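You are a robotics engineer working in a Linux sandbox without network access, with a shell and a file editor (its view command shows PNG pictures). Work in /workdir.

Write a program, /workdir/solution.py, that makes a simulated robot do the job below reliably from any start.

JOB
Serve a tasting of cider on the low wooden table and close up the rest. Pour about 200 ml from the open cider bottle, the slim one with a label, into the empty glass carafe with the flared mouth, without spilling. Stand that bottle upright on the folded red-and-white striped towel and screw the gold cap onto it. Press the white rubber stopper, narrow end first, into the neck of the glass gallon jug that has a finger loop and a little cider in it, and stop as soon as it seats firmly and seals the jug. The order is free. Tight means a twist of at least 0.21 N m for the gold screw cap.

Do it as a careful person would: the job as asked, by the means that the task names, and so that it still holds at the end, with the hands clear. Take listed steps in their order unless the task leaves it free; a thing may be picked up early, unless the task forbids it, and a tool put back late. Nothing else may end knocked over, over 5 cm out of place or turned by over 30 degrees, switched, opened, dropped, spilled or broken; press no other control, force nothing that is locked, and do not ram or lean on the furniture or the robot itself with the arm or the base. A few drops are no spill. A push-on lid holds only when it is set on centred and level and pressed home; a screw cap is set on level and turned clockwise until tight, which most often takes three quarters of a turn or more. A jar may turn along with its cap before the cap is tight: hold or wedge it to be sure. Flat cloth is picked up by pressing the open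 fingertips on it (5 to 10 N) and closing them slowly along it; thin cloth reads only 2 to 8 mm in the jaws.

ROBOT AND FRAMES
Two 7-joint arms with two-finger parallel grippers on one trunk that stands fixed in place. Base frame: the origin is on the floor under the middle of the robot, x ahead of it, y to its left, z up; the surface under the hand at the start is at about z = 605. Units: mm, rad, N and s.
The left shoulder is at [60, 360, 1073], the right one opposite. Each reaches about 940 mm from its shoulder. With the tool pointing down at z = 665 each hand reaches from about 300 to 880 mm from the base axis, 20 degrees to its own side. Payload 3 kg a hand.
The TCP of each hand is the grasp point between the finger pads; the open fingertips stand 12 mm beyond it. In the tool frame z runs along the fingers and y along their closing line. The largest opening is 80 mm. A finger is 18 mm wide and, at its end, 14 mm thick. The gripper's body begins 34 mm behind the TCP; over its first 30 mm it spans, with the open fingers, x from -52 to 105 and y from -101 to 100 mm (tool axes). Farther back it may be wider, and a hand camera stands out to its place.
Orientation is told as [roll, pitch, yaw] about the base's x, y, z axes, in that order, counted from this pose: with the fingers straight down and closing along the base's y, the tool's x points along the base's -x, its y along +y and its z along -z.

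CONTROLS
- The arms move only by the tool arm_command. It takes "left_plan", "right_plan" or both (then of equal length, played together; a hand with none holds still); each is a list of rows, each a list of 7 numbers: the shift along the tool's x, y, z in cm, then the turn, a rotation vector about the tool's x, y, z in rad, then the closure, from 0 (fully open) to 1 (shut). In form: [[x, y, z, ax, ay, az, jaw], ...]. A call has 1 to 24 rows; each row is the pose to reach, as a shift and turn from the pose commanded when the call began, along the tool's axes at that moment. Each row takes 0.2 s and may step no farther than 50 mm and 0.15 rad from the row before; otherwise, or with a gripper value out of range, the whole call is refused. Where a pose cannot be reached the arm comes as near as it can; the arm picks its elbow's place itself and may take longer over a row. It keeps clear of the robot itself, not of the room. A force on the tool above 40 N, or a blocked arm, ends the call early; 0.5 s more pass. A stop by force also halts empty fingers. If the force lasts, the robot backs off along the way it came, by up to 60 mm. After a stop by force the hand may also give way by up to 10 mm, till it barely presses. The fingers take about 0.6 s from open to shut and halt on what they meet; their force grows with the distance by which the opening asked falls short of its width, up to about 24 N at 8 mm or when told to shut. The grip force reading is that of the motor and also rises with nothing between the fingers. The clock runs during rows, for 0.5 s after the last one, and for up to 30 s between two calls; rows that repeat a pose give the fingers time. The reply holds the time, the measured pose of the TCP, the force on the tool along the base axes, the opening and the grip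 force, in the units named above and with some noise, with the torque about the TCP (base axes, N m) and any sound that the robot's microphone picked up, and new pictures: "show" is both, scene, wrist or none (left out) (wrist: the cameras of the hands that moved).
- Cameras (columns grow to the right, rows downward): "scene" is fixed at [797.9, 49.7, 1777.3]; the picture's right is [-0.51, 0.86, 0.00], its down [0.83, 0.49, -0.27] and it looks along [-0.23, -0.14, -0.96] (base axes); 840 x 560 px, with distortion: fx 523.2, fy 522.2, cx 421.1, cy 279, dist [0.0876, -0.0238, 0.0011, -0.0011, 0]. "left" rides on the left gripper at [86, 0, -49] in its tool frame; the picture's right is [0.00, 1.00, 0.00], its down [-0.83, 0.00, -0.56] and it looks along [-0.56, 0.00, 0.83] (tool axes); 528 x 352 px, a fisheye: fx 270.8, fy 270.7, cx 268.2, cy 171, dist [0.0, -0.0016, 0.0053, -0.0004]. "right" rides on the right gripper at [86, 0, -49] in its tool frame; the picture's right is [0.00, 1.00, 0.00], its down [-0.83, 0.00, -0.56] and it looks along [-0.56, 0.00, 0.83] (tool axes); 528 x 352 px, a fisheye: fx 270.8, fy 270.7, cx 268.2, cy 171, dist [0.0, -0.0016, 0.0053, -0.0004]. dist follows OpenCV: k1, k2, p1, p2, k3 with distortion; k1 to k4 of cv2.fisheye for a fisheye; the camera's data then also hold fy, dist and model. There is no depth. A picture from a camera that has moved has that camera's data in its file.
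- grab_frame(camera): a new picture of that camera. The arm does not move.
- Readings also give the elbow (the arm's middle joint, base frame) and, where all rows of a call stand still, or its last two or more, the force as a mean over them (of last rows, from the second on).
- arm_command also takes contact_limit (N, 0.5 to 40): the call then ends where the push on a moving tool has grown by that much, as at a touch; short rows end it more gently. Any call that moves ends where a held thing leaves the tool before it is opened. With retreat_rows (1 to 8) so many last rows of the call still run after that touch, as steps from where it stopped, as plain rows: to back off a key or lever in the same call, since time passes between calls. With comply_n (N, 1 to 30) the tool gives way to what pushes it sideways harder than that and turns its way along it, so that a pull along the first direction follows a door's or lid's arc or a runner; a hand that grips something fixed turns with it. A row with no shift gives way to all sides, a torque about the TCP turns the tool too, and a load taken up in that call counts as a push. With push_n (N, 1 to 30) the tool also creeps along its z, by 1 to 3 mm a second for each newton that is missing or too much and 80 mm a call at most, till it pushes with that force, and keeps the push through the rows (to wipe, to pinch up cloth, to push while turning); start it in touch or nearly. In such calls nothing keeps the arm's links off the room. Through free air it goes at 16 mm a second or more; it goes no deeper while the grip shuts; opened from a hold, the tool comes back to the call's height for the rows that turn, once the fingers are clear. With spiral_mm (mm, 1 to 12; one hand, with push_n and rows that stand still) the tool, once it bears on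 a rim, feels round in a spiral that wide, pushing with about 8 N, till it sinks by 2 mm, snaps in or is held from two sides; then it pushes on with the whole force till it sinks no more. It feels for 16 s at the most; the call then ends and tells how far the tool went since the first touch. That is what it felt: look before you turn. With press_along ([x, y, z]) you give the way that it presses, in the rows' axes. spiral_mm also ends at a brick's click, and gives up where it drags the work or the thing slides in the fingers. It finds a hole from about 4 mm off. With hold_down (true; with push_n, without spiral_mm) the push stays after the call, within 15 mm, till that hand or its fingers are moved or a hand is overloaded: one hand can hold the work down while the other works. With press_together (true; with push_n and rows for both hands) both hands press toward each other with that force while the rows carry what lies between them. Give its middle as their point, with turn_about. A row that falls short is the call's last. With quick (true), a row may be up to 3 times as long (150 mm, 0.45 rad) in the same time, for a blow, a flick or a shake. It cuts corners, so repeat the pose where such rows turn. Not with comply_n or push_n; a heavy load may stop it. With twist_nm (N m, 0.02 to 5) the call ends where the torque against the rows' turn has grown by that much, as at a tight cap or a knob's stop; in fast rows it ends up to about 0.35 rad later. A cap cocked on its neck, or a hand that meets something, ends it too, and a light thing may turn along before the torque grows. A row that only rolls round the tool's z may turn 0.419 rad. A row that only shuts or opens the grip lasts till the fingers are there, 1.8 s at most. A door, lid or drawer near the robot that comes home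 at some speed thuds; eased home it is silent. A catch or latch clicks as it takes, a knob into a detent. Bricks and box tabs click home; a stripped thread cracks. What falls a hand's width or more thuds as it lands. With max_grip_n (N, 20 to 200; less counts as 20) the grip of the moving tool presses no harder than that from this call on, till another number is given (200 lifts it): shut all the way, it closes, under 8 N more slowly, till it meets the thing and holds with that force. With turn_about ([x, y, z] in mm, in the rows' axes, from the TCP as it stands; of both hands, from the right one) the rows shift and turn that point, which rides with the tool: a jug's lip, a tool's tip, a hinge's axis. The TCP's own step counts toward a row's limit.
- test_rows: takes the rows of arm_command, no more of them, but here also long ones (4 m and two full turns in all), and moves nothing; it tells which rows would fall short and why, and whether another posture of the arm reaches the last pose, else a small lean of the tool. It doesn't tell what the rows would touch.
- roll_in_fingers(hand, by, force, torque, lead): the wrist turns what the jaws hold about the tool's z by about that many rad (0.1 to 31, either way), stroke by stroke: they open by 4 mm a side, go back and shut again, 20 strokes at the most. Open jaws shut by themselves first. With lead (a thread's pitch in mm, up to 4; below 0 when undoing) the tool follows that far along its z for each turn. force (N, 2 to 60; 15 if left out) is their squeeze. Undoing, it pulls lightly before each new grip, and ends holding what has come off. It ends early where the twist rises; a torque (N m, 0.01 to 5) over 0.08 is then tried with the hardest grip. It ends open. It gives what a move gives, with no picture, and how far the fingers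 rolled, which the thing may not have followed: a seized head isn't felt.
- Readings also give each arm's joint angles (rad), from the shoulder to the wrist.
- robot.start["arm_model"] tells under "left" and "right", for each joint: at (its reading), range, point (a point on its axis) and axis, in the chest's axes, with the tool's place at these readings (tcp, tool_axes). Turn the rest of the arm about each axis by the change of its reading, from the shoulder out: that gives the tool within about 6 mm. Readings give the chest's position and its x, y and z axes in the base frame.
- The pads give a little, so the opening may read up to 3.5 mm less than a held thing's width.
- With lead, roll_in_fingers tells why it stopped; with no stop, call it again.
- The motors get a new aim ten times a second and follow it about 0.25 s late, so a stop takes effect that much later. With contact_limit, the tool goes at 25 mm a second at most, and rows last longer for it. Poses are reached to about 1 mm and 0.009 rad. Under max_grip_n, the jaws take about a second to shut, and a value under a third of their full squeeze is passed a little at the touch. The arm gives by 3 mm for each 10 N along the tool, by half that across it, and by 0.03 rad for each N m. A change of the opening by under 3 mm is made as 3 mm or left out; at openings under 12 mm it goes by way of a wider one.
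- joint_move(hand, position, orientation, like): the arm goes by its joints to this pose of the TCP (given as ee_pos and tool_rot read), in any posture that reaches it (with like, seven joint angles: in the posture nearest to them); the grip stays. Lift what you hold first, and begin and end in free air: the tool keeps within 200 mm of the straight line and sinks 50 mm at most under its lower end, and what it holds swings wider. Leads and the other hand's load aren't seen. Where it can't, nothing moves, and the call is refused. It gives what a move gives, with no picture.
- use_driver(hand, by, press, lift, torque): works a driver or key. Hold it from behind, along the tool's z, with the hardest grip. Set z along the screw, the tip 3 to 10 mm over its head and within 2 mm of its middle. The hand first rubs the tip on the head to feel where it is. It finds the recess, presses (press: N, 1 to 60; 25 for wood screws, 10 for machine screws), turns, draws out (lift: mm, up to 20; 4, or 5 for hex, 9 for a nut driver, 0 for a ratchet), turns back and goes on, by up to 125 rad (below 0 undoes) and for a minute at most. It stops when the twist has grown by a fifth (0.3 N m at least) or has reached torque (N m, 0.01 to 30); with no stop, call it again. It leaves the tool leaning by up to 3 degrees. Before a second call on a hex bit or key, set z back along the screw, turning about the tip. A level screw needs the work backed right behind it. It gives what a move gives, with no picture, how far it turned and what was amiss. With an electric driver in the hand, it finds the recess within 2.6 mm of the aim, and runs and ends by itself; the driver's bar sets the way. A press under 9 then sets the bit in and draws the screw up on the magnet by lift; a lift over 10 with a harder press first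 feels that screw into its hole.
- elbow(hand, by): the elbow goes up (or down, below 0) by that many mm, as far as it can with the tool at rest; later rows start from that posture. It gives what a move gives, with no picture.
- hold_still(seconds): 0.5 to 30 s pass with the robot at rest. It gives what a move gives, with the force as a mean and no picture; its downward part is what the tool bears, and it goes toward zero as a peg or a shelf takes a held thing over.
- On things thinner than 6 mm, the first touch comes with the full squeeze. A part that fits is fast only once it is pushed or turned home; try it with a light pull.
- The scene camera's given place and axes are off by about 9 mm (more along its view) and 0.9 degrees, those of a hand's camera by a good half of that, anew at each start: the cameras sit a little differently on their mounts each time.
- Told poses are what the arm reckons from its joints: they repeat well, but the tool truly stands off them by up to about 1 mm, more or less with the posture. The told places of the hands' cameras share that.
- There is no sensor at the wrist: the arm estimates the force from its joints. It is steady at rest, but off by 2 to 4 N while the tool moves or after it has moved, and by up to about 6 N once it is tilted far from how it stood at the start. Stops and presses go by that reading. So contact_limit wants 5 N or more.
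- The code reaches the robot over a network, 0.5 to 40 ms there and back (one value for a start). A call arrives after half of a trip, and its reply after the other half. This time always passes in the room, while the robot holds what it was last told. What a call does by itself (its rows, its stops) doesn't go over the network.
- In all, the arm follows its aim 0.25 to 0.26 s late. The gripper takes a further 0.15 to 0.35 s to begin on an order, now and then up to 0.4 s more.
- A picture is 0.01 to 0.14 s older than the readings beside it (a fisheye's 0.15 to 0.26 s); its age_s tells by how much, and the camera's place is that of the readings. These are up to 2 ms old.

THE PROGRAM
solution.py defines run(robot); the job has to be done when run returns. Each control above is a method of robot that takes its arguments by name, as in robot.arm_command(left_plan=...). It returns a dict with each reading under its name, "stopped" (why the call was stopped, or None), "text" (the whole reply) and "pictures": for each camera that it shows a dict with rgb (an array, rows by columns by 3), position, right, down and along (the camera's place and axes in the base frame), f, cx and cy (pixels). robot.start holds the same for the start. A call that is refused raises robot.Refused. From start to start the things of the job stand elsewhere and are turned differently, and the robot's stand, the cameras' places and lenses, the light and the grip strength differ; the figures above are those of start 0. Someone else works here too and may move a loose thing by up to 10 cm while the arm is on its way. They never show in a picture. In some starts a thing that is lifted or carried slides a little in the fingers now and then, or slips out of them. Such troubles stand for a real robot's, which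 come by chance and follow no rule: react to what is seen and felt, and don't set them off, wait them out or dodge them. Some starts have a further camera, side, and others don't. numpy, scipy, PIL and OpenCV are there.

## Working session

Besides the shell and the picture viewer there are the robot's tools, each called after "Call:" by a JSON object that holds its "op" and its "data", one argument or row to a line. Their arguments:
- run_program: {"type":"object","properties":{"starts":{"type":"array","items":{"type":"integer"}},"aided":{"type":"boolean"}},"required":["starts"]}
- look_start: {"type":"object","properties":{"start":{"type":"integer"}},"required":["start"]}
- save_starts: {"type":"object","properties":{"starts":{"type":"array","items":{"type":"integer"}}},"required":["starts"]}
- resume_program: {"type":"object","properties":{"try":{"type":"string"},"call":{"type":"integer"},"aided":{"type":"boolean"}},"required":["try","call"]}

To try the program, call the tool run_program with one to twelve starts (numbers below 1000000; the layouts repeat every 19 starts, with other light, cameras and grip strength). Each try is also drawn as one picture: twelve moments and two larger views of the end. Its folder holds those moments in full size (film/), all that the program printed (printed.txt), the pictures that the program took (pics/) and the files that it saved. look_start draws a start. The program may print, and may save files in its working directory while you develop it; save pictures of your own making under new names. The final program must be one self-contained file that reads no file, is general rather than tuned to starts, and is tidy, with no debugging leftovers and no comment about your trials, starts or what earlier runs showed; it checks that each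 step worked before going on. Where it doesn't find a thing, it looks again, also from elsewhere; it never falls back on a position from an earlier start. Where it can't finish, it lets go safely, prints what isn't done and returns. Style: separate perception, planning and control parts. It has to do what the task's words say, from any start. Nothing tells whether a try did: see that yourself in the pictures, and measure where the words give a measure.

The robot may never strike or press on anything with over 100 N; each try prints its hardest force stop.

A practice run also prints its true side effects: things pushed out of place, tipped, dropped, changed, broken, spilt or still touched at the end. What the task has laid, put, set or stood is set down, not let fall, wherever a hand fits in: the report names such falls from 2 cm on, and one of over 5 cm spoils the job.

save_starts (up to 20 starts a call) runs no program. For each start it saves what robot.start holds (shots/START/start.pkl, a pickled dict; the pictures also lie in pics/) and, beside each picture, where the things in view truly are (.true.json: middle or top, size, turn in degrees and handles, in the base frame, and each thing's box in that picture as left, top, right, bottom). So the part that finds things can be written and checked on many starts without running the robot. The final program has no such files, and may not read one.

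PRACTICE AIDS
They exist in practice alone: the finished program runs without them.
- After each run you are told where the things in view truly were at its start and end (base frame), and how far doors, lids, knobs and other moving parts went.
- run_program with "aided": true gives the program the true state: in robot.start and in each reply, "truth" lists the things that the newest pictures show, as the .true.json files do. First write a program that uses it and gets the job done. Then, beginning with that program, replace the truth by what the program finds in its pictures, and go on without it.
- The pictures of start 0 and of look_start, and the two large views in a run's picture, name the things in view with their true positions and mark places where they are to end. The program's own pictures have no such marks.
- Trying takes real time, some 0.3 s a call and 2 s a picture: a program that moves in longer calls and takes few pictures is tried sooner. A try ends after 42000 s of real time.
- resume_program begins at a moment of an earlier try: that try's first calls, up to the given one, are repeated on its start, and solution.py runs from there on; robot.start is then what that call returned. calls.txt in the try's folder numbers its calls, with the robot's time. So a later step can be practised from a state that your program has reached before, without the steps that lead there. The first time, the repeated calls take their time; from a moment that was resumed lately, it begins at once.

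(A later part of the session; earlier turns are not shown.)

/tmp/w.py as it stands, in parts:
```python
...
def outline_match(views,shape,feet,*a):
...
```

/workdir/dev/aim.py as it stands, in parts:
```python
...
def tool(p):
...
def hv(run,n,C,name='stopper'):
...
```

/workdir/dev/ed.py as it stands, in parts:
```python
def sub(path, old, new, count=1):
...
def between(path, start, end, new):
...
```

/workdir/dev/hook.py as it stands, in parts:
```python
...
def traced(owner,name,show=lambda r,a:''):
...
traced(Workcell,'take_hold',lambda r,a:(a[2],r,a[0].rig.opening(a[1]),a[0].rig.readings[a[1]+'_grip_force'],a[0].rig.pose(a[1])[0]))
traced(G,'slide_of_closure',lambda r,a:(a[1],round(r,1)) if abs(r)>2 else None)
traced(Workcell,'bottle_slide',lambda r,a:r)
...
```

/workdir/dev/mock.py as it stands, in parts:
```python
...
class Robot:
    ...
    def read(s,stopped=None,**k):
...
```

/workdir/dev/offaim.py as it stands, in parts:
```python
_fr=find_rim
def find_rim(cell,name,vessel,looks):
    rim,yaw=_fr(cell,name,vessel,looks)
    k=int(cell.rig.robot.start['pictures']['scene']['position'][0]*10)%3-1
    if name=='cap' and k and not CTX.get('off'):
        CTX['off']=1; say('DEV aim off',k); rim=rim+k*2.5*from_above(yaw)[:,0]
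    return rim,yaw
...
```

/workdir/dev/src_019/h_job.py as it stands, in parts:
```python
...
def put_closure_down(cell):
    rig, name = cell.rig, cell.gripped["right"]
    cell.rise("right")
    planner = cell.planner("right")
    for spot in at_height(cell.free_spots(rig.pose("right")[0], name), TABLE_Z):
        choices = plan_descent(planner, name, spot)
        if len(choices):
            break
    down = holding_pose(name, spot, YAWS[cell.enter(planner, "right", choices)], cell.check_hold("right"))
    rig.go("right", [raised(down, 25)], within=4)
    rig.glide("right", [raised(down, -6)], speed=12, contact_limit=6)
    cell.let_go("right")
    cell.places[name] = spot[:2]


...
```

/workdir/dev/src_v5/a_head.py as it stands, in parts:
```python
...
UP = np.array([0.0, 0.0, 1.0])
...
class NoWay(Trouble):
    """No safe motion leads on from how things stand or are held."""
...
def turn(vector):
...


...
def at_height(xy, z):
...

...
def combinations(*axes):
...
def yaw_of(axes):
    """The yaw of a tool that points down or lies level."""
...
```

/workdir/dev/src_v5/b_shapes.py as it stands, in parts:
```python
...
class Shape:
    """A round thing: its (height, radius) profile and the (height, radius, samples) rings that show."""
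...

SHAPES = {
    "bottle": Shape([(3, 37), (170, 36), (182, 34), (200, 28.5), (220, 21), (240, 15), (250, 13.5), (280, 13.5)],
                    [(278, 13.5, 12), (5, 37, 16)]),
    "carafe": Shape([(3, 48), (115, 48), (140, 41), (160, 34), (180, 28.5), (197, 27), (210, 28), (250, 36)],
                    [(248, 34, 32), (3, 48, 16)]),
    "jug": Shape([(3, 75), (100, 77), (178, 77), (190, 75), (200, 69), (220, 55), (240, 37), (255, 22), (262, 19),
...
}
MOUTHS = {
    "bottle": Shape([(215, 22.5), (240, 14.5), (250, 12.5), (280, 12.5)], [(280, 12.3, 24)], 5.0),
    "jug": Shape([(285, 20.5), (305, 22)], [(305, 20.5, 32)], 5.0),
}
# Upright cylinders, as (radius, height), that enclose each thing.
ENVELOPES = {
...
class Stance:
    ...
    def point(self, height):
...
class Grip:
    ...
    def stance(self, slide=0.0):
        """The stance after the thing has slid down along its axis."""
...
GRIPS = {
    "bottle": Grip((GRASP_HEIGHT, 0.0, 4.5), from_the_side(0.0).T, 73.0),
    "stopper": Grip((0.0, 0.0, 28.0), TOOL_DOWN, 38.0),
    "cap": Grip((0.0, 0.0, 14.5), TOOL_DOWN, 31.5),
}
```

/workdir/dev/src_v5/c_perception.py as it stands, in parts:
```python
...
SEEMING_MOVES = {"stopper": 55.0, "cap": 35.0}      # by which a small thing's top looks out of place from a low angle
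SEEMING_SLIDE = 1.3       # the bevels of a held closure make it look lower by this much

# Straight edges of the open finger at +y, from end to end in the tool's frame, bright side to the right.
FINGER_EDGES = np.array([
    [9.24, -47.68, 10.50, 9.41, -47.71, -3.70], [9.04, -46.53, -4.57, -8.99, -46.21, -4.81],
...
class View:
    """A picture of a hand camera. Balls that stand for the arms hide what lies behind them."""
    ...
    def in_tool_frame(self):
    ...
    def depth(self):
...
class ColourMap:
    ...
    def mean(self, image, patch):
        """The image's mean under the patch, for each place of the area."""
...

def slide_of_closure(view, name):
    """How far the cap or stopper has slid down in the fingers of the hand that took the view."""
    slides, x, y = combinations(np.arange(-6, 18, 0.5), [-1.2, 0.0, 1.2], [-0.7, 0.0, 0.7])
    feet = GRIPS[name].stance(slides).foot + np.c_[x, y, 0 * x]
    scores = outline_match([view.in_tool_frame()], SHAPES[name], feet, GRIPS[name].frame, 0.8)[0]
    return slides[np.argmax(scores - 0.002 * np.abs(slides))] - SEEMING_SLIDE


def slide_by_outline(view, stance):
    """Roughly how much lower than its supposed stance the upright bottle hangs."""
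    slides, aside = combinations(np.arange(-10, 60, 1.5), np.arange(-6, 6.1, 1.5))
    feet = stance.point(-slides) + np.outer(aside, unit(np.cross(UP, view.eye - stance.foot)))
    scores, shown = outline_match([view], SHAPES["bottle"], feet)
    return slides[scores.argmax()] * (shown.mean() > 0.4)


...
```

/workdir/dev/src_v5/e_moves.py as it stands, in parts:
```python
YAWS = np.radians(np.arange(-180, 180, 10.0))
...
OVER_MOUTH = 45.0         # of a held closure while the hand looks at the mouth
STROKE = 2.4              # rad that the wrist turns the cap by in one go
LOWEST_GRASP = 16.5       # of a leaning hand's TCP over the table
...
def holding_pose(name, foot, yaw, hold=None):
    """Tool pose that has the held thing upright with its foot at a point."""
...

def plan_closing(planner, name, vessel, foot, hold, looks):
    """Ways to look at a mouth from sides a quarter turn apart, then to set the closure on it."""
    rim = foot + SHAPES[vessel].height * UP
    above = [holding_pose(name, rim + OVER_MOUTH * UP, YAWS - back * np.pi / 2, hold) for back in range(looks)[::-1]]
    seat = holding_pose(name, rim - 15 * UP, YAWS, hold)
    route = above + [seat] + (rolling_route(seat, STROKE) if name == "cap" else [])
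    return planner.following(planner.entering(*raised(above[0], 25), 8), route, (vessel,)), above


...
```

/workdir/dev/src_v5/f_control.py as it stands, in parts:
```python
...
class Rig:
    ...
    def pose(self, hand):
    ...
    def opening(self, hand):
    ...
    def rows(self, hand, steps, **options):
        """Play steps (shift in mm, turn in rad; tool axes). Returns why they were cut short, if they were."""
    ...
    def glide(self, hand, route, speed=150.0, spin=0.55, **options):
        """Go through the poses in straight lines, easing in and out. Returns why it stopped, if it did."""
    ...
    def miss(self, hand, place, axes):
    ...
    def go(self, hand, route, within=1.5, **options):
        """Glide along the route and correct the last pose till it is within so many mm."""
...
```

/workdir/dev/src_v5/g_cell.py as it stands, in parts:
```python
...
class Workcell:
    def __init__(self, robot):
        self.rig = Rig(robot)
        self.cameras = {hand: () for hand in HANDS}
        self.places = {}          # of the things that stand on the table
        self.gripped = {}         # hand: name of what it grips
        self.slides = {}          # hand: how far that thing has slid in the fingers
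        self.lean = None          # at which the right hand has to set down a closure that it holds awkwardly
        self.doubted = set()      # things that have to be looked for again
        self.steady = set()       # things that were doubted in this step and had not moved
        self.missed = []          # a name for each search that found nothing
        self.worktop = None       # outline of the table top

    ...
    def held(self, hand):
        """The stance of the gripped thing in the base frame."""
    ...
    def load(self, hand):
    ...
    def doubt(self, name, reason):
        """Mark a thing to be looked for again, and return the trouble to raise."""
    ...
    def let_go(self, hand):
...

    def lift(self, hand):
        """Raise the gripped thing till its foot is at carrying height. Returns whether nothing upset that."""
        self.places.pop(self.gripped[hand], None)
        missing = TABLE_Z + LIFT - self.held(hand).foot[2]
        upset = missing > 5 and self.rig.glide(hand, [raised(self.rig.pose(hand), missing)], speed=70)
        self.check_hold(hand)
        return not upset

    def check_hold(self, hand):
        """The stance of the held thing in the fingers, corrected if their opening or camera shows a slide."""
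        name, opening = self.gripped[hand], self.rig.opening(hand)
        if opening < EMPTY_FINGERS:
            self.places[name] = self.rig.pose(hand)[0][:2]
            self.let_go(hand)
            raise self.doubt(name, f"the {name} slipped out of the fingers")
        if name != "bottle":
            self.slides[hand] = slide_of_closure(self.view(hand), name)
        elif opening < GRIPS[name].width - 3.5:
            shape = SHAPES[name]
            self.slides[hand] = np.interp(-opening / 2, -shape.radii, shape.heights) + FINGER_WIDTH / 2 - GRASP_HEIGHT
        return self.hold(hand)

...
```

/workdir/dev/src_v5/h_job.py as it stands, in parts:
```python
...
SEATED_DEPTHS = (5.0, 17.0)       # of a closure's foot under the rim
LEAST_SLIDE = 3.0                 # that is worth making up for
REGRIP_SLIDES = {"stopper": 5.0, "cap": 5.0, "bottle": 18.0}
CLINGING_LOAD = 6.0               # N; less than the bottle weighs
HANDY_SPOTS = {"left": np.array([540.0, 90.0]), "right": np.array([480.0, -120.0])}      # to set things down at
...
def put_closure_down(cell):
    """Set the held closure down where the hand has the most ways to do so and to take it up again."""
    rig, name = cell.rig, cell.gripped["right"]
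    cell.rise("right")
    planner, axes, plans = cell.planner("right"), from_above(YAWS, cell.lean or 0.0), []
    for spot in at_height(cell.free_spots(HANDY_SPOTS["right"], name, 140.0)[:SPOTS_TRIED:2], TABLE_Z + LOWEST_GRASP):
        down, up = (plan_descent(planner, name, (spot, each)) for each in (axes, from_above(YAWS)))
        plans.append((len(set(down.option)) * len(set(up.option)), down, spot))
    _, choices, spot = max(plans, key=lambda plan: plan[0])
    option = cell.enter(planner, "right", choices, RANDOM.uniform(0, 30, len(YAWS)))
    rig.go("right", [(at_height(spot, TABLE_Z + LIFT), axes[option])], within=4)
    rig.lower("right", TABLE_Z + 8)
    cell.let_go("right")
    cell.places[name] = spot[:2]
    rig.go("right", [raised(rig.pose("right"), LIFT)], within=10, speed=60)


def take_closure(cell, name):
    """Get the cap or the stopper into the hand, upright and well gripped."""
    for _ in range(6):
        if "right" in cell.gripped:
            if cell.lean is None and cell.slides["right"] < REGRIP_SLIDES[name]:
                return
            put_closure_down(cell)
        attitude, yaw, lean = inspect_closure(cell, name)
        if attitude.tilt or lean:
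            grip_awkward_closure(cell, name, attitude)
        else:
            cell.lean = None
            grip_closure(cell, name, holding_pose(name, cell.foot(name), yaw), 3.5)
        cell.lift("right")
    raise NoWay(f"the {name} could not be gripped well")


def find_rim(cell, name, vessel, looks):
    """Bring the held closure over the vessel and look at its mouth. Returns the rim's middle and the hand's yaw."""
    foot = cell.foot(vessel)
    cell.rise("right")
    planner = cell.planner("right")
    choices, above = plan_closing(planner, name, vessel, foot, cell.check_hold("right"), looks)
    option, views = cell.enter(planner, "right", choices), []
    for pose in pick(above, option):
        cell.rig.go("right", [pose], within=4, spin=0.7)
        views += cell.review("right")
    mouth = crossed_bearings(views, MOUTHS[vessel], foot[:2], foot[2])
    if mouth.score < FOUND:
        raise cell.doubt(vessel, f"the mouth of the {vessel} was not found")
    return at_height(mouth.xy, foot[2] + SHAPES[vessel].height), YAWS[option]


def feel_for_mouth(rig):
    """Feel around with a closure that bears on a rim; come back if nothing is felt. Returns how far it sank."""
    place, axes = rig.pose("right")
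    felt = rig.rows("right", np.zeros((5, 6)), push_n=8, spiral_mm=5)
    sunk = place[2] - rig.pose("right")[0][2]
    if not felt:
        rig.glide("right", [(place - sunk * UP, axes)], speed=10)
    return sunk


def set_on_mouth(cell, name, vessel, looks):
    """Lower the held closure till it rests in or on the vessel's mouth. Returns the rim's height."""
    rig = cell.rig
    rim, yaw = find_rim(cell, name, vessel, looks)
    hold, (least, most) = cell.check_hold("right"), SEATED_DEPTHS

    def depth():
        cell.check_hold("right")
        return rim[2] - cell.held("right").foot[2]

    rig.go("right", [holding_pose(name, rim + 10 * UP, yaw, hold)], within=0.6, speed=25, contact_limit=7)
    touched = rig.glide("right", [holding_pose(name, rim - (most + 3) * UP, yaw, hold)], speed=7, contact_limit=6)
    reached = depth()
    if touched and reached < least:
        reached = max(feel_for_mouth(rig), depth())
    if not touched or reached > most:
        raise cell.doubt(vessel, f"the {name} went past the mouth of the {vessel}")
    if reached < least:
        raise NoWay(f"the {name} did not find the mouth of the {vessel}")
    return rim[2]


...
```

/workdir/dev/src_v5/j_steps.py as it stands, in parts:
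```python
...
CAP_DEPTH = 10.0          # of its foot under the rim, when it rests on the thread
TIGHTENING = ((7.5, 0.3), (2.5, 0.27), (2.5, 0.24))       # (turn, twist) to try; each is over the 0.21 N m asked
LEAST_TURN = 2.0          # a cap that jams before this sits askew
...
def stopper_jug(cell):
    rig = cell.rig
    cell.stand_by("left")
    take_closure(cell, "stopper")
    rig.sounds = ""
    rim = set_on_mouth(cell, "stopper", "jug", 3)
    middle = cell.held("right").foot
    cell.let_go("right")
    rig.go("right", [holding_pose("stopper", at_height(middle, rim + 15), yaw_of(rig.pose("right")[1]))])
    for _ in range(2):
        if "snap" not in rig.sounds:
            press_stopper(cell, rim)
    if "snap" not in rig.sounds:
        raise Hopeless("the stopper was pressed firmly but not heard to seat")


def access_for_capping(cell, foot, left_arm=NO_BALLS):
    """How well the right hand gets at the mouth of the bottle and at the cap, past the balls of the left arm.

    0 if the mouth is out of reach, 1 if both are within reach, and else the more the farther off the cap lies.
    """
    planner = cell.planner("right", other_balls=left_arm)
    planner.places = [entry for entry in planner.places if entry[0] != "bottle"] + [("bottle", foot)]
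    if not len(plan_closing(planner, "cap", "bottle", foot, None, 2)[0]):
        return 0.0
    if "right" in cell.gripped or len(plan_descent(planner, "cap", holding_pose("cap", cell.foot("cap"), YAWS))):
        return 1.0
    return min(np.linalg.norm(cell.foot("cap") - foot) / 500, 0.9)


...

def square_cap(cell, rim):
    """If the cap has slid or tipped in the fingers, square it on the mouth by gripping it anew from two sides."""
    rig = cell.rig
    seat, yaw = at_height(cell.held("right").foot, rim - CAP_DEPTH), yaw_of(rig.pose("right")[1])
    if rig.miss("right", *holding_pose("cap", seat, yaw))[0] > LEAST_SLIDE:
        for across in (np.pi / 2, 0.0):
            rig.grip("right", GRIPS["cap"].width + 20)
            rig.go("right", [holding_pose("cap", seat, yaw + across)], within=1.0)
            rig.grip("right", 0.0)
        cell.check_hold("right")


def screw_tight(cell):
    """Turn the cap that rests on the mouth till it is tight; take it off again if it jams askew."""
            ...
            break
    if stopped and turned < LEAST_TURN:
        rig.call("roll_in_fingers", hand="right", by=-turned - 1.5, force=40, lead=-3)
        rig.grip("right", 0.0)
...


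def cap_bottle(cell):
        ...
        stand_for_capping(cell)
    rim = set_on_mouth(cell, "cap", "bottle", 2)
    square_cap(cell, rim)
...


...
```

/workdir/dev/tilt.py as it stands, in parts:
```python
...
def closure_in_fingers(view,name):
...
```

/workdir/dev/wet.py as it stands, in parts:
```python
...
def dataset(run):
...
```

```bash
cd /workdir; cat > dev/tilt2.py <<'EOF'
exec(open('/workdir/dev/aim.py').read().split("if __name__")[0])
H=pickle.load(open('dev/held.pkl','rb'))
PIV={'cap':9.,'stopper':29.}
TIPS=np.radians(np.arange(-48,49,4.))
def table(view,name):
    view,shape,grip=view.in_tool_frame(),SHAPES[name],GRIPS[name]
    slides, x, y = combinations(np.arange(-6, 18, 0.5), [-1.2, 0.0, 1.2], [-0.7, 0.0, 0.7])
    arm=PIV[name]; T=[]
    for tilt in TIPS:
        frame=turn([0,tilt,0])@grip.frame
        feet=grip.stance(slides).point(arm)+np.c_[x,y,0*x]-arm*frame[:,2]
        T.append(outline_match([view],shape,feet,frame,0.8)[0].reshape(48,9).max(1))
    return np.array(T)
R=[]
for d in H:
    R.append({k:v for k,v in d.items() if k not in('pic','cal')}|dict(T=table(View(d['pic'],*d['cal']),d['name'])))
for run,ns,name in(('035_start310',['260','266','268','276'],'cap'),('034_start305',['063','083','087','088','138','141'],'stopper')):
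    for n in ns: R.append(dict(run=run,n=n,tag='wet',name=name,rel=None,tilt=None,T=table(hv(run,n+'_right',dataset(run)['cal'],name),name)))
pickle.dump(R,open('dev/tables.pkl','wb'))
EOF
time python3 dev/tilt2.py
cat > /tmp/e.py <<'EOF'
import pickle,numpy as np
np.set_printoptions(precision=2,suppress=True,linewidth=200)
R=pickle.load(open('/workdir/dev/tables.pkl','rb'))
TIPS=np.arange(-48,49,4.); SL=np.arange(-6,18,.5)
for pen in (0,0.05,0.1,0.2):
  print('pen',pen)
  for name,mid in(('cap',14.5-7.75),('stopper',28-16.25)):
    E=[]
    for d in R:
        if d['name']!=name: continue
        S=d['T']-0.002*np.abs(SL)-pen*np.abs(np.radians(TIPS))[:,None]; i,j=np.unravel_index(S.argmax(),S.shape)
        if d['tilt'] is None or d['tilt']>2: print('   ',d['run'],d['n'],name,'true',d['tilt'],None if d['rel'] is None else d['rel']-[0,0,mid],'est',TIPS[i],SL[j]-1.3,round(S.max(),2))
        else:
            E.append((TIPS[i],SL[j]-1.3-(d['rel'][2]-mid),S.max(),SL[(d['T'][12]-0.002*np.abs(SL)).argmax()]-1.3-(d['rel'][2]-mid)))
            if abs(TIPS[i])>4: print('   FALSE',d['run'],d['n'],name,d['tag'][:60],E[-1],d['rel']-[0,0,mid])
    E=np.array(E); print(' ',name,'mean',E.mean(0),'sd',E.std(0),'min',E.min(0),'max',E.max(0))
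EOF
python3 /tmp/e.py
```

```text
pen 0
    026_start203 201 cap true 6 [-0.04 -0.46  0.15] est 4.0 1.2 0.66
    030_start211 208 cap true 17 [-2.55 -0.87 -1.45] est 16.0 -1.3 0.69
    030_start215 273 cap true 12 [ 0.29  0.37 -0.85] est -12.0 -0.8 0.7
    031_start215 199 cap true 9 [-0.76 -0.52 -2.67] est -12.0 -1.8 0.69
    035_start310 260 cap true None None est 0.0 -0.30000000000000004 0.75
    035_start310 266 cap true None None est 0.0 -0.8 0.75
    035_start310 268 cap true None None est 32.0 -3.8 0.56
    035_start310 276 cap true None None est 0.0 4.2 0.23
  cap mean [-0.4   0.22  0.7   0.19] sd [1.2  0.69 0.04 0.67] min [-4.   -1.86  0.58 -1.86] max [0.   2.05 0.78 2.05]
   FALSE 026_start202 51 stopper view<check_hold<check_hold<lift<take_closure (np.float64(-8.0), np.float64(1.2499999999999545), np.float64(0.4420378741687518), np.float64(-1.2500000000000455)) [-4.6  -0.07  0.45]
   FALSE 026_start202 53 stopper view<check_hold<check_hold<find_rim<set_on_mouth (np.float64(-8.0), np.float64(1.1500000000000454), np.float64(0.3815517581625302), np.float64(-0.8499999999999546)) [-4.    0.32  0.05]
   FALSE 026_start202 57 stopper view<review<find_rim<set_on_mouth<stopper_jug (np.float64(-8.0), np.float64(1.3585733145243377), np.float64(0.49655836778260365), np.float64(-0.6414266854756623)) [-4.3   0.21 -0.16]
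   FALSE 026_start202 60 stopper view<review<find_rim<set_on_mouth<stopper_jug (np.float64(-8.0), np.float64(1.849781520296326), np.float64(0.4492655353943495), np.float64(-0.15021847970367408)) [-4.48  0.1  -0.65]
   FALSE 026_start202 63 stopper view<review<find_rim<set_on_mouth<stopper_jug (np.float64(-8.0), np.float64(1.559009739742989), np.float64(0.328243604074038), np.float64(-0.44099026025701105)) [-4.18 -0.34 -0.36]
   FALSE 026_start202 64 stopper view<check_hold<check_hold<set_on_mouth<stopper_jug (np.float64(-8.0), np.float64(1.559009739742989), np.float64(0.32205201330997685), np.float64(-1.440990260257011)) [-4.18 -0.34 -0.36]
   FALSE 026_start202 70 stopper view<check_hold<check_hold<depth<set_on_mouth (np.float64(28.0), np.float64(-3.85385609810299), np.float64(0.35849001844280903), np.float64(-0.35385609810299035)) [-4.42 -0.51 -0.45]
   FALSE 026_start202 72 stopper view<check_hold<check_hold<depth<set_on_mouth (np.float64(-8.0), np.float64(1.3132065545011773), np.float64(0.25968414341850793), np.float64(-0.6867934454988227)) [-3.68 -0.41 -0.11]
   FALSE 026_start207 62 stopper view<review<find_rim<set_on_mouth<stopper_jug (np.float64(-8.0), np.float64(1.3500759259976352), np.float64(0.4461347902658537), np.float64(0.8500759259976352)) [-0.43  0.58 -0.15]
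   FALSE 030_start217 64 stopper view<review<find_rim<set_on_mouth<stopper_jug (np.float64(48.0), np.float64(2.1468123451093275), np.float64(0.5423882731674778), np.float64(0.14681234510932728)) [-1.07 -0.04 -0.45]
   FALSE 030_start217 65 stopper view<check_hold<check_hold<regroup (np.float64(48.0), np.float64(2.1468123451093275), np.float64(0.5404648803916108), np.float64(0.14681234510932728)) [-1.07 -0.04 -0.45]
    030_start217 70 stopper true 4 [-1.31  0.04 -0.33] est -4.0 -0.30000000000000004 0.54
    030_start217 76 stopper true 4 [-0.84 -0.07 -1.06] est 0.0 -0.30000000000000004 0.62
    030_start217 77 stopper true 4 [-0.84 -0.07 -1.06] est 0.0 -0.30000000000000004 0.62
   FALSE 031_start227 73 stopper view<check_hold<check_hold<depth<set_on_mouth (np.float64(20.0), np.float64(-6.149943300042547), np.float64(0.47229263059660465), np.float64(0.850056699957453)) [-0.04  0.    0.85]
    034_start305 063 stopper true None None est 4.0 -0.30000000000000004 0.59
    034_start305 083 stopper true None None est 0.0 0.19999999999999996 0.46
    034_start305 087 stopper true None None est -4.0 -0.8 0.42
    034_start305 088 stopper true None None est -4.0 -0.8 0.43
    034_start305 138 stopper true None None est 4.0 0.19999999999999996 0.51
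    034_start305 141 stopper true None None est 4.0 0.19999999999999996 0.51
  stopper mean [0.58 0.94 0.52 0.94] sd [5.42 0.82 0.07 0.66] min [-8.   -6.15  0.26 -1.44] max [48.    3.15  0.72  3.15]
pen 0.05
    026_start203 201 cap true 6 [-0.04 -0.46  0.15] est 4.0 1.2 0.65
    030_start211 208 cap true 17 [-2.55 -0.87 -1.45] est 16.0 -1.3 0.68
    030_start215 273 cap true 12 [ 0.29  0.37 -0.85] est -12.0 -0.8 0.69
    031_start215 199 cap true 9 [-0.76 -0.52 -2.67] est -12.0 -1.8 0.68
    035_start310 260 cap true None None est 0.0 -0.30000000000000004 0.75
    035_start310 266 cap true None None est 0.0 -0.8 0.75
    035_start310 268 cap true None None est 32.0 -3.8 0.53
    035_start310 276 cap true None None est 0.0 4.2 0.23
  cap mean [-0.27  0.21  0.7   0.19] sd [1.01 0.68 0.04 0.67] min [-4.   -1.86  0.58 -1.86] max [0.   2.05 0.78 2.05]
   FALSE 026_start202 51 stopper view<check_hold<check_hold<lift<take_closure (np.float64(-8.0), np.float64(1.2499999999999545), np.float64(0.43505655716077446), np.float64(-1.2500000000000455)) [-4.6  -0.07  0.45]
   FALSE 026_start202 53 stopper view<check_hold<check_hold<find_rim<set_on_mouth (np.float64(-8.0), np.float64(1.1500000000000454), np.float64(0.37457044115455285), np.float64(-0.8499999999999546)) [-4.    0.32  0.05]
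   FALSE 026_start202 57 stopper view<review<find_rim<set_on_mouth<stopper_jug (np.float64(-8.0), np.float64(1.3585733145243377), np.float64(0.4895770507746263), np.float64(-0.6414266854756623)) [-4.3   0.21 -0.16]
   FALSE 026_start202 60 stopper view<review<find_rim<set_on_mouth<stopper_jug (np.float64(-8.0), np.float64(1.849781520296326), np.float64(0.44228421838637216), np.float64(-0.15021847970367408)) [-4.48  0.1  -0.65]
   FALSE 026_start202 63 stopper view<review<find_rim<set_on_mouth<stopper_jug (np.float64(-8.0), np.float64(1.559009739742989), np.float64(0.3212622870660607), np.float64(-0.44099026025701105)) [-4.18 -0.34 -0.36]
   FALSE 026_start202 64 stopper view<check_hold<check_hold<set_on_mouth<stopper_jug (np.float64(-8.0), np.float64(1.559009739742989), np.float64(0.3150706963019995), np.float64(-1.440990260257011)) [-4.18 -0.34 -0.36]
   FALSE 026_start202 70 stopper view<check_hold<check_hold<depth<set_on_mouth (np.float64(28.0), np.float64(-3.85385609810299), np.float64(0.33405540891488844), np.float64(-0.35385609810299035)) [-4.42 -0.51 -0.45]
   FALSE 026_start202 72 stopper view<check_hold<check_hold<depth<set_on_mouth (np.float64(-8.0), np.float64(1.3132065545011773), np.float64(0.2527028264105306), np.float64(-0.6867934454988227)) [-3.68 -0.41 -0.11]
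   FALSE 030_start217 64 stopper view<review<find_rim<set_on_mouth<stopper_jug (np.float64(48.0), np.float64(2.1468123451093275), np.float64(0.5005003711196139), np.float64(0.14681234510932728)) [-1.07 -0.04 -0.45]
   FALSE 030_start217 65 stopper view<check_hold<check_hold<regroup (np.float64(48.0), np.float64(2.1468123451093275), np.float64(0.49857697834374687), np.float64(0.14681234510932728)) [-1.07 -0.04 -0.45]
    030_start217 70 stopper true 4 [-1.31  0.04 -0.33] est -4.0 -0.30000000000000004 0.54
    030_start217 76 stopper true 4 [-0.84 -0.07 -1.06] est 0.0 -0.30000000000000004 0.62
    030_start217 77 stopper true 4 [-0.84 -0.07 -1.06] est 0.0 -0.30000000000000004 0.62
   FALSE 031_start227 73 stopper view<check_hold<check_hold<depth<set_on_mouth (np.float64(20.0), np.float64(-6.149943300042547), np.float64(0.4548393380766613), np.float64(0.850056699957453)) [-0.04  0.    0.85]
    034_start305 063 stopper true None None est 4.0 -0.30000000000000004 0.59
    034_start305 083 stopper true None None est 0.0 0.19999999999999996 0.46
    034_start305 087 stopper true None None est -4.0 -0.8 0.42
    034_start305 088 stopper true None None est -4.0 -0.8 0.42
    034_start305 138 stopper true None None est 4.0 0.19999999999999996 0.51
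    034_start305 141 stopper true None None est 4.0 0.19999999999999996 0.51
  stopper mean [0.66 0.94 0.52 0.94] sd [5.32 0.83 0.07 0.66] min [-8.   -6.15  0.25 -1.44] max [48.    3.15  0.72  3.15]
pen 0.1
    026_start203 201 cap true 6 [-0.04 -0.46  0.15] est 4.0 1.2 0.65
    030_start211 208 cap true 17 [-2.55 -0.87 -1.45] est 16.0 -1.3 0.66
    030_start215 273 cap true 12 [ 0.29  0.37 -0.85] est -12.0 -0.8 0.68
    031_start215 199 cap true 9 [-0.76 -0.52 -2.67] est -12.0 -1.8 0.67
    035_start310 260 cap true None None est 0.0 -0.30000000000000004 0.75
    035_start310 266 cap true None None est 0.0 -0.8 0.75
    035_start310 268 cap true None None est 32.0 -3.8 0.5
    035_start310 276 cap true None None est 0.0 4.2 0.23
  cap mean [-0.16  0.21  0.7   0.19] sd [0.78 0.68 0.04 0.67] min [-4.   -1.86  0.58 -1.86] max [0.   2.05 0.78 2.05]
   FALSE 026_start202 51 stopper view<check_hold<check_hold<lift<take_closure (np.float64(-8.0), np.float64(1.2499999999999545), np.float64(0.42807524015279713), np.float64(-1.2500000000000455)) [-4.6  -0.07  0.45]
   FALSE 026_start202 53 stopper view<check_hold<check_hold<find_rim<set_on_mouth (np.float64(-8.0), np.float64(1.1500000000000454), np.float64(0.3675891241465755), np.float64(-0.8499999999999546)) [-4.    0.32  0.05]
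   FALSE 026_start202 57 stopper view<review<find_rim<set_on_mouth<stopper_jug (np.float64(-8.0), np.float64(1.3585733145243377), np.float64(0.482595733766649), np.float64(-0.6414266854756623)) [-4.3   0.21 -0.16]
   FALSE 026_start202 60 stopper view<review<find_rim<set_on_mouth<stopper_jug (np.float64(-8.0), np.float64(1.849781520296326), np.float64(0.43530290137839484), np.float64(-0.15021847970367408)) [-4.48  0.1  -0.65]
   FALSE 026_start202 63 stopper view<review<find_rim<set_on_mouth<stopper_jug (np.float64(-8.0), np.float64(1.559009739742989), np.float64(0.31428097005808336), np.float64(-0.44099026025701105)) [-4.18 -0.34 -0.36]
   FALSE 026_start202 64 stopper view<check_hold<check_hold<set_on_mouth<stopper_jug (np.float64(-8.0), np.float64(1.559009739742989), np.float64(0.3080893792940222), np.float64(-1.440990260257011)) [-4.18 -0.34 -0.36]
   FALSE 026_start202 70 stopper view<check_hold<check_hold<depth<set_on_mouth (np.float64(28.0), np.float64(-3.85385609810299), np.float64(0.3096207993869678), np.float64(-0.35385609810299035)) [-4.42 -0.51 -0.45]
   FALSE 026_start202 72 stopper view<check_hold<check_hold<depth<set_on_mouth (np.float64(-8.0), np.float64(1.3132065545011773), np.float64(0.2457215094025533), np.float64(-0.6867934454988227)) [-3.68 -0.41 -0.11]
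   FALSE 030_start217 64 stopper view<review<find_rim<set_on_mouth<stopper_jug (np.float64(48.0), np.float64(2.1468123451093275), np.float64(0.45861246907175), np.float64(0.14681234510932728)) [-1.07 -0.04 -0.45]
   FALSE 030_start217 65 stopper view<check_hold<check_hold<regroup (np.float64(48.0), np.float64(2.1468123451093275), np.float64(0.45668907629588296), np.float64(0.14681234510932728)) [-1.07 -0.04 -0.45]
    030_start217 70 stopper true 4 [-1.31  0.04 -0.33] est -4.0 -0.30000000000000004 0.53
    030_start217 76 stopper true 4 [-0.84 -0.07 -1.06] est 0.0 -0.30000000000000004 0.62
    030_start217 77 stopper true 4 [-0.84 -0.07 -1.06] est 0.0 -0.30000000000000004 0.62
    034_start305 063 stopper true None None est 4.0 -0.30000000000000004 0.58
    034_start305 083 stopper true None None est 0.0 0.19999999999999996 0.46
    034_start305 087 stopper true None None est -4.0 -0.8 0.42
    034_start305 088 stopper true None None est -4.0 -0.8 0.42
    034_start305 138 stopper true None None est 4.0 0.19999999999999996 0.51
    034_start305 141 stopper true None None est 4.0 0.19999999999999996 0.51
  stopper mean [0.5  0.98 0.52 0.94] sd [5.11 0.67 0.07 0.66] min [-8.   -3.85  0.25 -1.44] max [48.    3.15  0.72  3.15]
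pen 0.2
    026_start203 201 cap true 6 [-0.04 -0.46  0.15] est 4.0 1.2 0.64
    030_start211 208 cap true 17 [-2.55 -0.87 -1.45] est 16.0 -1.3 0.64
    030_start215 273 cap true 12 [ 0.29  0.37 -0.85] est -12.0 -0.8 0.66
    031_start215 199 cap true 9 [-0.76 -0.52 -2.67] est -12.0 -1.8 0.65
    035_start310 260 cap true None None est 0.0 -0.30000000000000004 0.75
    035_start310 266 cap true None None est 0.0 -0.8 0.75
    035_start310 268 cap true None None est 32.0 -3.8 0.45
    035_start310 276 cap true None None est 0.0 4.2 0.23
  cap mean [-0.05  0.2   0.7   0.19] sd [0.44 0.68 0.04 0.67] min [-4.   -1.86  0.58 -1.86] max [0.   2.05 0.78 2.05]
   FALSE 026_start202 51 stopper view<check_hold<check_hold<lift<take_closure (np.float64(-8.0), np.float64(1.2499999999999545), np.float64(0.41411260613684253), np.float64(-1.2500000000000455)) [-4.6  -0.07  0.45]
   FALSE 026_start202 53 stopper view<check_hold<check_hold<find_rim<set_on_mouth (np.float64(-8.0), np.float64(1.1500000000000454), np.float64(0.3536264901306209), np.float64(-0.8499999999999546)) [-4.    0.32  0.05]
   FALSE 026_start202 57 stopper view<review<find_rim<set_on_mouth<stopper_jug (np.float64(-8.0), np.float64(1.3585733145243377), np.float64(0.4686330997506944), np.float64(-0.6414266854756623)) [-4.3   0.21 -0.16]
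   FALSE 026_start202 60 stopper view<review<find_rim<set_on_mouth<stopper_jug (np.float64(-8.0), np.float64(1.849781520296326), np.float64(0.42134026736244024), np.float64(-0.15021847970367408)) [-4.48  0.1  -0.65]
   FALSE 026_start202 63 stopper view<review<find_rim<set_on_mouth<stopper_jug (np.float64(-8.0), np.float64(1.559009739742989), np.float64(0.30031833604212876), np.float64(-0.44099026025701105)) [-4.18 -0.34 -0.36]
   FALSE 026_start202 64 stopper view<check_hold<check_hold<set_on_mouth<stopper_jug (np.float64(-8.0), np.float64(1.559009739742989), np.float64(0.2941267452780676), np.float64(-1.440990260257011)) [-4.18 -0.34 -0.36]
   FALSE 026_start202 70 stopper view<check_hold<check_hold<depth<set_on_mouth (np.float64(-8.0), np.float64(1.6461439018970097), np.float64(0.2910032025056729), np.float64(-0.35385609810299035)) [-4.42 -0.51 -0.45]
   FALSE 026_start202 72 stopper view<check_hold<check_hold<depth<set_on_mouth (np.float64(-8.0), np.float64(1.3132065545011773), np.float64(0.23175887538659865), np.float64(-0.6867934454988227)) [-3.68 -0.41 -0.11]
    030_start217 70 stopper true 4 [-1.31  0.04 -0.33] est 0.0 0.19999999999999996 0.52
    030_start217 76 stopper true 4 [-0.84 -0.07 -1.06] est 0.0 -0.30000000000000004 0.62
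    030_start217 77 stopper true 4 [-0.84 -0.07 -1.06] est 0.0 -0.30000000000000004 0.62
    034_start305 063 stopper true None None est 4.0 -0.30000000000000004 0.58
    034_start305 083 stopper true None None est 0.0 0.19999999999999996 0.46
    034_start305 087 stopper true None None est -4.0 -0.8 0.41
    034_start305 088 stopper true None None est -4.0 -0.8 0.41
    034_start305 138 stopper true None None est 4.0 0.19999999999999996 0.5
    034_start305 141 stopper true None None est 4.0 0.19999999999999996 0.5
  stopper mean [0.03 0.99 0.52 0.94] sd [2.1  0.59 0.07 0.66] min [-8.   -0.55  0.23 -1.44] max [4.   3.15 0.71 3.15]
real	1m56.143s
user	1m52.975s
sys	0m3.348s
```

```bash
cd /workdir; grep -n -B6 -A12 "tilt 17\|tilt 12 " runs/030_start211/trace.txt runs/030_start215/trace.txt | cut -c1-260 | sed 's/runs.030_//' | head -80; cat > /tmp/e2.py <<'EOF'
exec(open('/workdir/dev/aim.py').read().split("if __name__")[0])
for n in ('255','259','260','266','268','276'):
    P,A=tool(pic('035_start310',n+'_right')); print(n,P,np.degrees(yaw_of(A)))
EOF
python3 /tmp/e2.py
```

```text
255 [594.57 116.81 957.01] 69.79622709138862
259 [594.49 117.55 957.55] 159.9725876390707
260 [594.49 117.55 957.55] 159.97258766297963
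266 [591.01 118.75 914.91] 159.9712759103956
268 [590.27 117.53 908.71] 159.22641827772554
276 [590.47 117.76 902.31] 159.41044489437772grep: runs/030_start211/trace.txt: No such file or directory
grep: runs/030_start215/trace.txt: No such file or directory
```

```bash
cd /workdir; ls runs/030_start211; grep -n -B6 -A12 "tilt 17\|tilt 12 " runs/030_start211/printed.txt runs/030_start215/printed.txt | cut -c1-260 | sed 's/runs.030_//' | head -80
```

```text
calls.txt
film
film.png
log.pkl
pics
printed.txt
solution.py
```

```bash
cd /workdir; cat > /tmp/e3.py <<'EOF'
exec(open('/workdir/dev/aim.py').read().split("if __name__")[0])
for run in('030_start211','030_start215','031_start215','026_start203'):
  for x in load(run):
    T=tr(x)
    if x['cam']=='right' and x['gripped'].get('right')=='cap' and 'cap' in T and 'bottle' in T and ('set_on_mouth' in x['tag'] or 'square' in x['tag']):
        print(run,x['n'],x['tag'][:50],pose(x,'right')[0],T['cap']['centre'],T['cap']['tilt'],T['cap']['foot_top_z'],T['bottle']['centre'],T['bottle']['foot_top_z'],x['slides'],x['state']['right_grip_force'],x['state']['right_grip_width'])
EOF
python3 /tmp/e3.py
```

```text
030_start211 191 view<check_hold<check_hold<find_rim<set_on_mouth [ 450.1   79.2 1000.6] [451.0, 80.0, 994.0] 0 [986.0, 1002.0] [561.0, 133.0, 745.0] [605.0, 885.0] {'right': np.float64(0.19999999999999996), 'left': 0.0} 21.3 32.0
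030_start211 196 view<review<find_rim<set_on_mouth<cap_bottle [560.  129.9 943.8] [560.0, 132.0, 937.0] 1 [929.0, 945.0] [561.0, 133.0, 745.0] [605.0, 885.0] {'right': np.float64(-0.30000000000000004), 'left': 0.0} 21.1 32.0
030_start211 199 view<review<find_rim<set_on_mouth<cap_bottle [560.9 130.5 944.2] [558.0, 132.0, 937.0] 0 [929.0, 945.0] [561.0, 133.0, 745.0] [605.0, 885.0] {'right': np.float64(-0.30000000000000004), 'left': 0.0} 20.6 32.0
030_start211 200 view<check_hold<check_hold<set_on_mouth<cap_bottle [560.9 130.5 944.2] [558.0, 132.0, 937.0] 0 [929.0, 945.0] [561.0, 133.0, 745.0] [605.0, 885.0] {'right': np.float64(-0.30000000000000004), 'left': 0.0} 20.6 32.0
030_start211 206 view<check_hold<check_hold<depth<set_on_mouth [560.8 132.  899.9] [558.0, 134.0, 893.0] 1 [885.0, 901.0] [561.0, 132.0, 745.0] [605.0, 885.0] {'right': np.float64(-0.30000000000000004), 'left': 0.0} 20.7 31.6
030_start211 208 view<check_hold<check_hold<depth<set_on_mouth [561.1 131.3 894.3] [559.0, 133.0, 889.0] 17 [875.0, 902.0] [561.0, 132.0, 745.0] [605.0, 885.0] {'right': np.float64(-0.8), 'left': 0.0} 20.0 31.6
030_start215 256 view<check_hold<check_hold<find_rim<set_on_mouth [ 449.6   29.1 1000.2] [449.0, 29.0, 994.0] 0 [986.0, 1002.0] [426.0, 131.0, 745.0] [605.0, 885.0] {'right': np.float64(0.7), 'left': 0.0} 29.0 31.5
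030_start215 261 view<review<find_rim<set_on_mouth<cap_bottle [425.4 130.1 944.5] [424.0, 130.0, 938.0] 0 [930.0, 947.0] [426.0, 132.0, 745.0] [605.0, 885.0] {'right': np.float64(0.19999999999999996), 'left': 0.0} 29.1 31.5
030_start215 264 view<review<find_rim<set_on_mouth<cap_bottle [424.7 130.7 944.6] [425.0, 130.0, 938.0] 0 [930.0, 947.0] [426.0, 132.0, 745.0] [605.0, 885.0] {'right': np.float64(0.19999999999999996), 'left': 0.0} 29.0 31.5
030_start215 265 view<check_hold<check_hold<set_on_mouth<cap_bottle [424.7 130.7 944.6] [425.0, 130.0, 938.0] 0 [930.0, 947.0] [426.0, 132.0, 745.0] [605.0, 885.0] {'right': np.float64(0.19999999999999996), 'left': 0.0} 29.0 31.5
030_start215 271 view<check_hold<check_hold<depth<set_on_mouth [425.8 130.6 899. ] [426.0, 130.0, 893.0] 0 [885.0, 901.0] [426.0, 132.0, 745.0] [605.0, 885.0] {'right': np.float64(0.19999999999999996), 'left': 0.0} 29.1 31.5
030_start215 273 view<check_hold<check_hold<depth<set_on_mouth [427.2 130.4 892.9] [427.0, 130.0, 887.0] 12 [875.0, 899.0] [426.0, 132.0, 745.0] [605.0, 885.0] {'right': np.float64(0.19999999999999996), 'left': 0.0} 29.0 31.5
031_start215 189 view<review<find_rim<find_rim<set_on_mouth [593.  116.3 956.9] [592.0, 116.0, 951.0] 1 [943.0, 959.0] [594.0, 119.0, 761.0] [620.0, 901.0] {'right': np.float64(-0.30000000000000004), 'left': 0.0} 28.7 31.5
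031_start215 192 view<review<find_rim<find_rim<set_on_mouth [593.  116.1 957.6] [593.0, 116.0, 952.0] 0 [943.0, 960.0] [594.0, 119.0, 761.0] [620.0, 901.0] {'right': np.float64(-0.30000000000000004), 'left': 0.0} 28.7 31.5
031_start215 193 view<check_hold<check_hold<set_on_mouth<cap_bottle [593.  116.1 957.6] [593.0, 116.0, 952.0] 0 [943.0, 960.0] [594.0, 119.0, 761.0] [620.0, 901.0] {'right': np.float64(-0.30000000000000004), 'left': 0.0} 28.7 31.5
031_start215 197 view<check_hold<check_hold<depth<set_on_mouth [596.2 117.7 914.3] [596.0, 118.0, 908.0] 0 [900.0, 916.0] [593.0, 119.0, 760.0] [620.0, 900.0] {'right': np.float64(-0.30000000000000004), 'left': 0.0} 28.8 31.5
031_start215 199 view<check_hold<check_hold<depth<set_on_mouth [595.4 118.3 906.1] [595.0, 119.0, 902.0] 9 [890.0, 914.0] [594.0, 120.0, 761.0] [620.0, 901.0] {'right': np.float64(-0.30000000000000004), 'left': 0.0} 28.8 31.2
031_start215 210 view<check_hold<check_hold<square_cap<square_cap [596.  118.3 902.4] [595.0, 119.0, 899.0] 1 [891.0, 908.0] [593.0, 120.0, 761.0] [620.0, 902.0] {'right': np.float64(-2.8), 'left': 0.0} 29.2 31.5
031_start215 211 view<square_cap<cap_bottle [596.  118.3 902.4] [596.0, 119.0, 899.0] 1 [891.0, 908.0] [593.0, 120.0, 761.0] [620.0, 902.0] {'right': np.float64(-2.8), 'left': 0.0} 29.2 31.5
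026_start203 185 view<check_hold<check_hold<find_rim<set_on_mouth [399.6  78.2 999.8] [399.0, 79.0, 993.0] 0 [985.0, 1001.0] [468.0, 177.0, 745.0] [605.0, 885.0] {'right': 0.0, 'left': 0.0} 25.2 31.5
026_start203 189 view<review<find_rim<set_on_mouth<cap_bottle [468.8 174.5 944.7] [468.0, 176.0, 938.0] 0 [929.0, 946.0] [468.0, 177.0, 745.0] [605.0, 885.0] {'right': 0.0, 'left': 0.0} 24.5 31.5
026_start203 192 view<review<find_rim<set_on_mouth<cap_bottle [468.3 174.6 944. ] [468.0, 176.0, 937.0] 1 [929.0, 945.0] [468.0, 177.0, 745.0] [605.0, 885.0] {'right': 0.0, 'left': 0.0} 25.4 31.5
026_start203 193 view<check_hold<check_hold<set_on_mouth<cap_bottle [468.3 174.6 944. ] [468.0, 176.0, 937.0] 1 [929.0, 945.0] [468.0, 177.0, 745.0] [605.0, 885.0] {'right': 0.0, 'left': 0.0} 25.4 31.5
026_start203 199 view<check_hold<check_hold<depth<set_on_mouth [468.  177.5 900.2] [467.0, 179.0, 893.0] 1 [885.0, 902.0] [468.0, 177.0, 745.0] [605.0, 885.0] {'right': 0.0, 'left': 0.0} 25.0 31.5
026_start203 201 view<check_hold<check_hold<depth<set_on_mouth [467.7 176.6 890.9] [468.0, 177.0, 884.0] 6 [874.0, 894.0] [468.0, 177.0, 745.0] [605.0, 885.0] {'right': 0.0, 'left': 0.0} 24.4 31.4
```

```bash
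cd /workdir; cat > /tmp/v6.py <<'EOF'
exec(open('/workdir/dev/ed.py').read())
sub('src/b_shapes.py','''

SHAPES = {''','''

class Neck:
    """The top of a glass neck, as (radius, weight) of its edges; a weight below 0 tells where none should be."""

    def __init__(self, foot, rim, edges):
        self.parts = [(Shape([(foot, radius), (rim, radius)], [(rim, radius - 0.2, 24)], 2.5), weight)
                      for radius, weight in edges]

    def outline(self, eye):
        outlines = [(*shape.outline(eye), weight) for shape, weight in self.parts]
        parts = [(points, outward, shown * weight) for points, outward, shown, weight in outlines]
        return [np.concatenate(column, 1) for column in zip(*parts)]


SHAPES = {''')
between('src/b_shapes.py','MOUTHS = {','# Upright cyl','''MOUTHS = {
    "bottle": Neck(250, 280, [(9.0, 0.5), (13.5, 1.0), (16.5, -0.5)]),
    "jug": Shape([(285, 21.5), (305, 23)], [(305, 21.5, 32)], 5.0),
}
''')
between('src/c_perception.py','def slide_of_closure','def slide_by_outline','''def closure_in_fingers(view, name):
    """How far the cap or stopper has slid down, and tipped about the pads, in the hand that took the view."""
    view, grip, fits = view.in_tool_frame(), GRIPS[name], []
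    slides, x, y = combinations(np.arange(-6, 18, 0.5), [-1.2, 0.0, 1.2], [-0.7, 0.0, 0.7])
    pivots = grip.stance(slides).point(PINCH_HEIGHTS[name]) + np.c_[x, y, 0 * x]
    for tip in np.radians(np.arange(-48, 49, 4)):
        frame = turn([0.0, tip, 0.0]) @ grip.frame
        scores = outline_match([view], SHAPES[name], pivots - PINCH_HEIGHTS[name] * frame[:, 2], frame, 0.8)[0]
        scores -= 0.002 * np.abs(slides) + 0.2 * abs(tip)
        fits.append((scores.max(), slides[scores.argmax()] - SEEMING_SLIDE, abs(tip)))
    return max(fits)[1:]


''')
sub('src/c_perception.py','''by this much

# Straight''','''by this much
PINCH_HEIGHTS = {"stopper": 29.0, "cap": 9.0}       # at which the pads bear on a closure

# Straight''')
sub('src/g_cell.py','''        self.lean = None ''','''        self.tip = 0.0            # by which a held closure has tipped between the pads
        self.lean = None ''')
sub('src/g_cell.py','''    def lift(self, hand):''','''    def lose(self, hand):
        """Give up what the hand was thought to hold, and return the trouble to raise."""
        name = self.gripped[hand]
        self.places[name] = self.rig.pose(hand)[0][:2]
        self.let_go(hand)
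        return self.doubt(name, f"the {name} slipped out of the fingers")

    def lift(self, hand):''')
sub('src/g_cell.py','''            self.places[name] = self.rig.pose(hand)[0][:2]
            self.let_go(hand)
            raise self.doubt(name, f"the {name} slipped out of the fingers")
        if name != "bottle":
            self.slides[hand] = slide_of_closure(self.view(hand), name)''','''            raise self.lose(hand)
        if name != "bottle":
            self.slides[hand], self.tip = closure_in_fingers(self.view(hand), name)''')
sub('src/e_moves.py','''STROKE = 2.4 ''','''LOOKS = {"jug": 5, "bottle": 4}           # at a mouth, an eighth of a turn apart
STROKE = 2.4 ''')
between('src/e_moves.py','def plan_closing','    seat = holding','''def plan_closing(planner, name, vessel, foot, hold):
    """Ways to look at a mouth from several sides, then to set the closure on it."""
    rim = foot + SHAPES[vessel].height * UP
    above = [holding_pose(name, rim + OVER_MOUTH * UP, YAWS - back * np.pi / 4, hold)
             for back in range(LOOKS[vessel])[::-1]]
''')
sub('src/h_job.py','def find_rim(cell, name, vessel, looks):','def find_rim(cell, name, vessel):')
sub('src/h_job.py','cell.check_hold("right"), looks)','cell.check_hold("right"))')
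sub('src/h_job.py','def set_on_mouth(cell, name, vessel, looks):','def set_on_mouth(cell, name, vessel):')
sub('src/h_job.py','find_rim(cell, name, vessel, looks)','find_rim(cell, name, vessel)')
sub('src/h_job.py','''CLINGING_LOAD =''','''REGRIP_TIP = 0.25                 # a closure that has tipped more would fall off a mouth if it were let go
CLINGING_LOAD =''')
sub('src/h_job.py','''cell.slides["right"] < REGRIP_SLIDES[name]:''','''cell.slides["right"] < REGRIP_SLIDES[name] and cell.tip < REGRIP_TIP:''')
between('src/h_job.py','def feel_for_mouth','def set_on_mouth','''def feel_for_mouth(rig):
    """Feel around with a closure that bears on a rim; come back if nothing is felt."""
    place, axes = rig.pose("right")
    if not rig.rows("right", np.zeros((5, 6)), push_n=8, spiral_mm=5):
        rig.glide("right", [(at_height(place, rig.pose("right")[0][2]), axes)], speed=10)


''')
sub('src/h_job.py','''        reached = max(feel_for_mouth(rig), depth())
''','''        feel_for_mouth(rig)
        reached = depth() + np.clip(-reached, 0, RIM_LEEWAY)
''')
sub('src/h_job.py','''    if reached < least:
        raise NoWay(f"the {name} did''','''    if reached < least or cell.tip > REGRIP_TIP:
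        raise NoWay(f"the {name} did''')
sub('src/h_job.py','''LEAST_SLIDE =''','''RIM_LEEWAY = 3.0                  # by which a rim may be felt higher than it is reckoned to be
LEAST_SLIDE =''')
sub('src/j_steps.py','"stopper", "jug", 3)','"stopper", "jug")')
sub('src/j_steps.py','foot, None, 2)','foot, None)')
sub('src/j_steps.py','"cap", "bottle", 2)','"cap", "bottle")')
between('src/j_steps.py','def square_cap','def screw_tight','''def regrip_cap(cell):
    """Shut the fingers on the cap that sits on the bottle; the bare neck would be narrower."""
    if cell.rig.grip("right", 0.0) < NARROWEST_CAP:
        raise cell.lose("right")


def square_cap(cell, rim):
    """If the cap has slid or tipped in the fingers, square it on the mouth by gripping it anew from two sides."""
    rig = cell.rig
    seat, yaw = at_height(cell.held("right").foot, rim - CAP_DEPTH), yaw_of(rig.pose("right")[1])
    if rig.miss("right", *holding_pose("cap", seat, yaw))[0] > LEAST_SLIDE or cell.tip > REGRIP_TIP / 2:
        for across in (np.pi / 2, 0.0):
            rig.grip("right", GRIPS["cap"].width + 20)
            rig.go("right", [holding_pose("cap", seat, yaw + across)], within=1.0)
            regrip_cap(cell)


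''')
sub('src/j_steps.py','''    cell.let_go("right")
    if "torque"''','''    cell.let_go("right")
    if "torque"''')
sub('src/j_steps.py','''            break
    if stopped and turned < LEAST_TURN:''','''            break
    regrip_cap(cell)
    if stopped and turned < LEAST_TURN:''')
sub('src/j_steps.py','''TIGHTENING =''','''NARROWEST_CAP = 29.8      # as the fingers read it
TIGHTENING =''')
sub('dev/hook.py',"traced(G,'slide_of_closure',lambda r,a:(a[1],round(r,1)) if abs(r)>2 else None)","traced(G,'closure_in_fingers',lambda r,a:(a[1],round(r[0],1),round(np.degrees(r[1]))) if abs(r[0])>2 or r[1]>0 else None)\ntraced(G,'regrip_cap',lambda r,a:a[0].rig.opening('right'))")
sub('dev/offaim.py','def find_rim(cell,name,vessel,looks):\n    rim,yaw=_fr(cell,name,vessel,looks)','def find_rim(cell,name,vessel):\n    rim,yaw=_fr(cell,name,vessel)')
EOF
python3 /tmp/v6.py; grep -n "yaw + across" -B3 -A3 src/j_steps.py; sed -n 1,248p src/d_plan.py | grep -n "def ranked" -A14
```

```text
107-    if rig.miss("right", *holding_pose("cap", seat, yaw))[0] > LEAST_SLIDE or cell.tip > REGRIP_TIP / 2:
108-        for across in (np.pi / 2, 0.0):
109-            rig.grip("right", GRIPS["cap"].width + 20)
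110:            rig.go("right", [holding_pose("cap", seat, yaw + across)], within=1.0)
111-            regrip_cap(cell)
112-
113-
241:    def ranked(self, choices, cost=None):
242-        """The choices from best to worst; cost is a price for each option."""
243-        worth = choices.merit() - 3 * np.linalg.norm(choices.first - self.posture, axis=1)
244-        if cost is not None:
245-            worth = worth - cost[choices.option]
246-        return choices.take(np.argsort(-worth))
247-
248-
```

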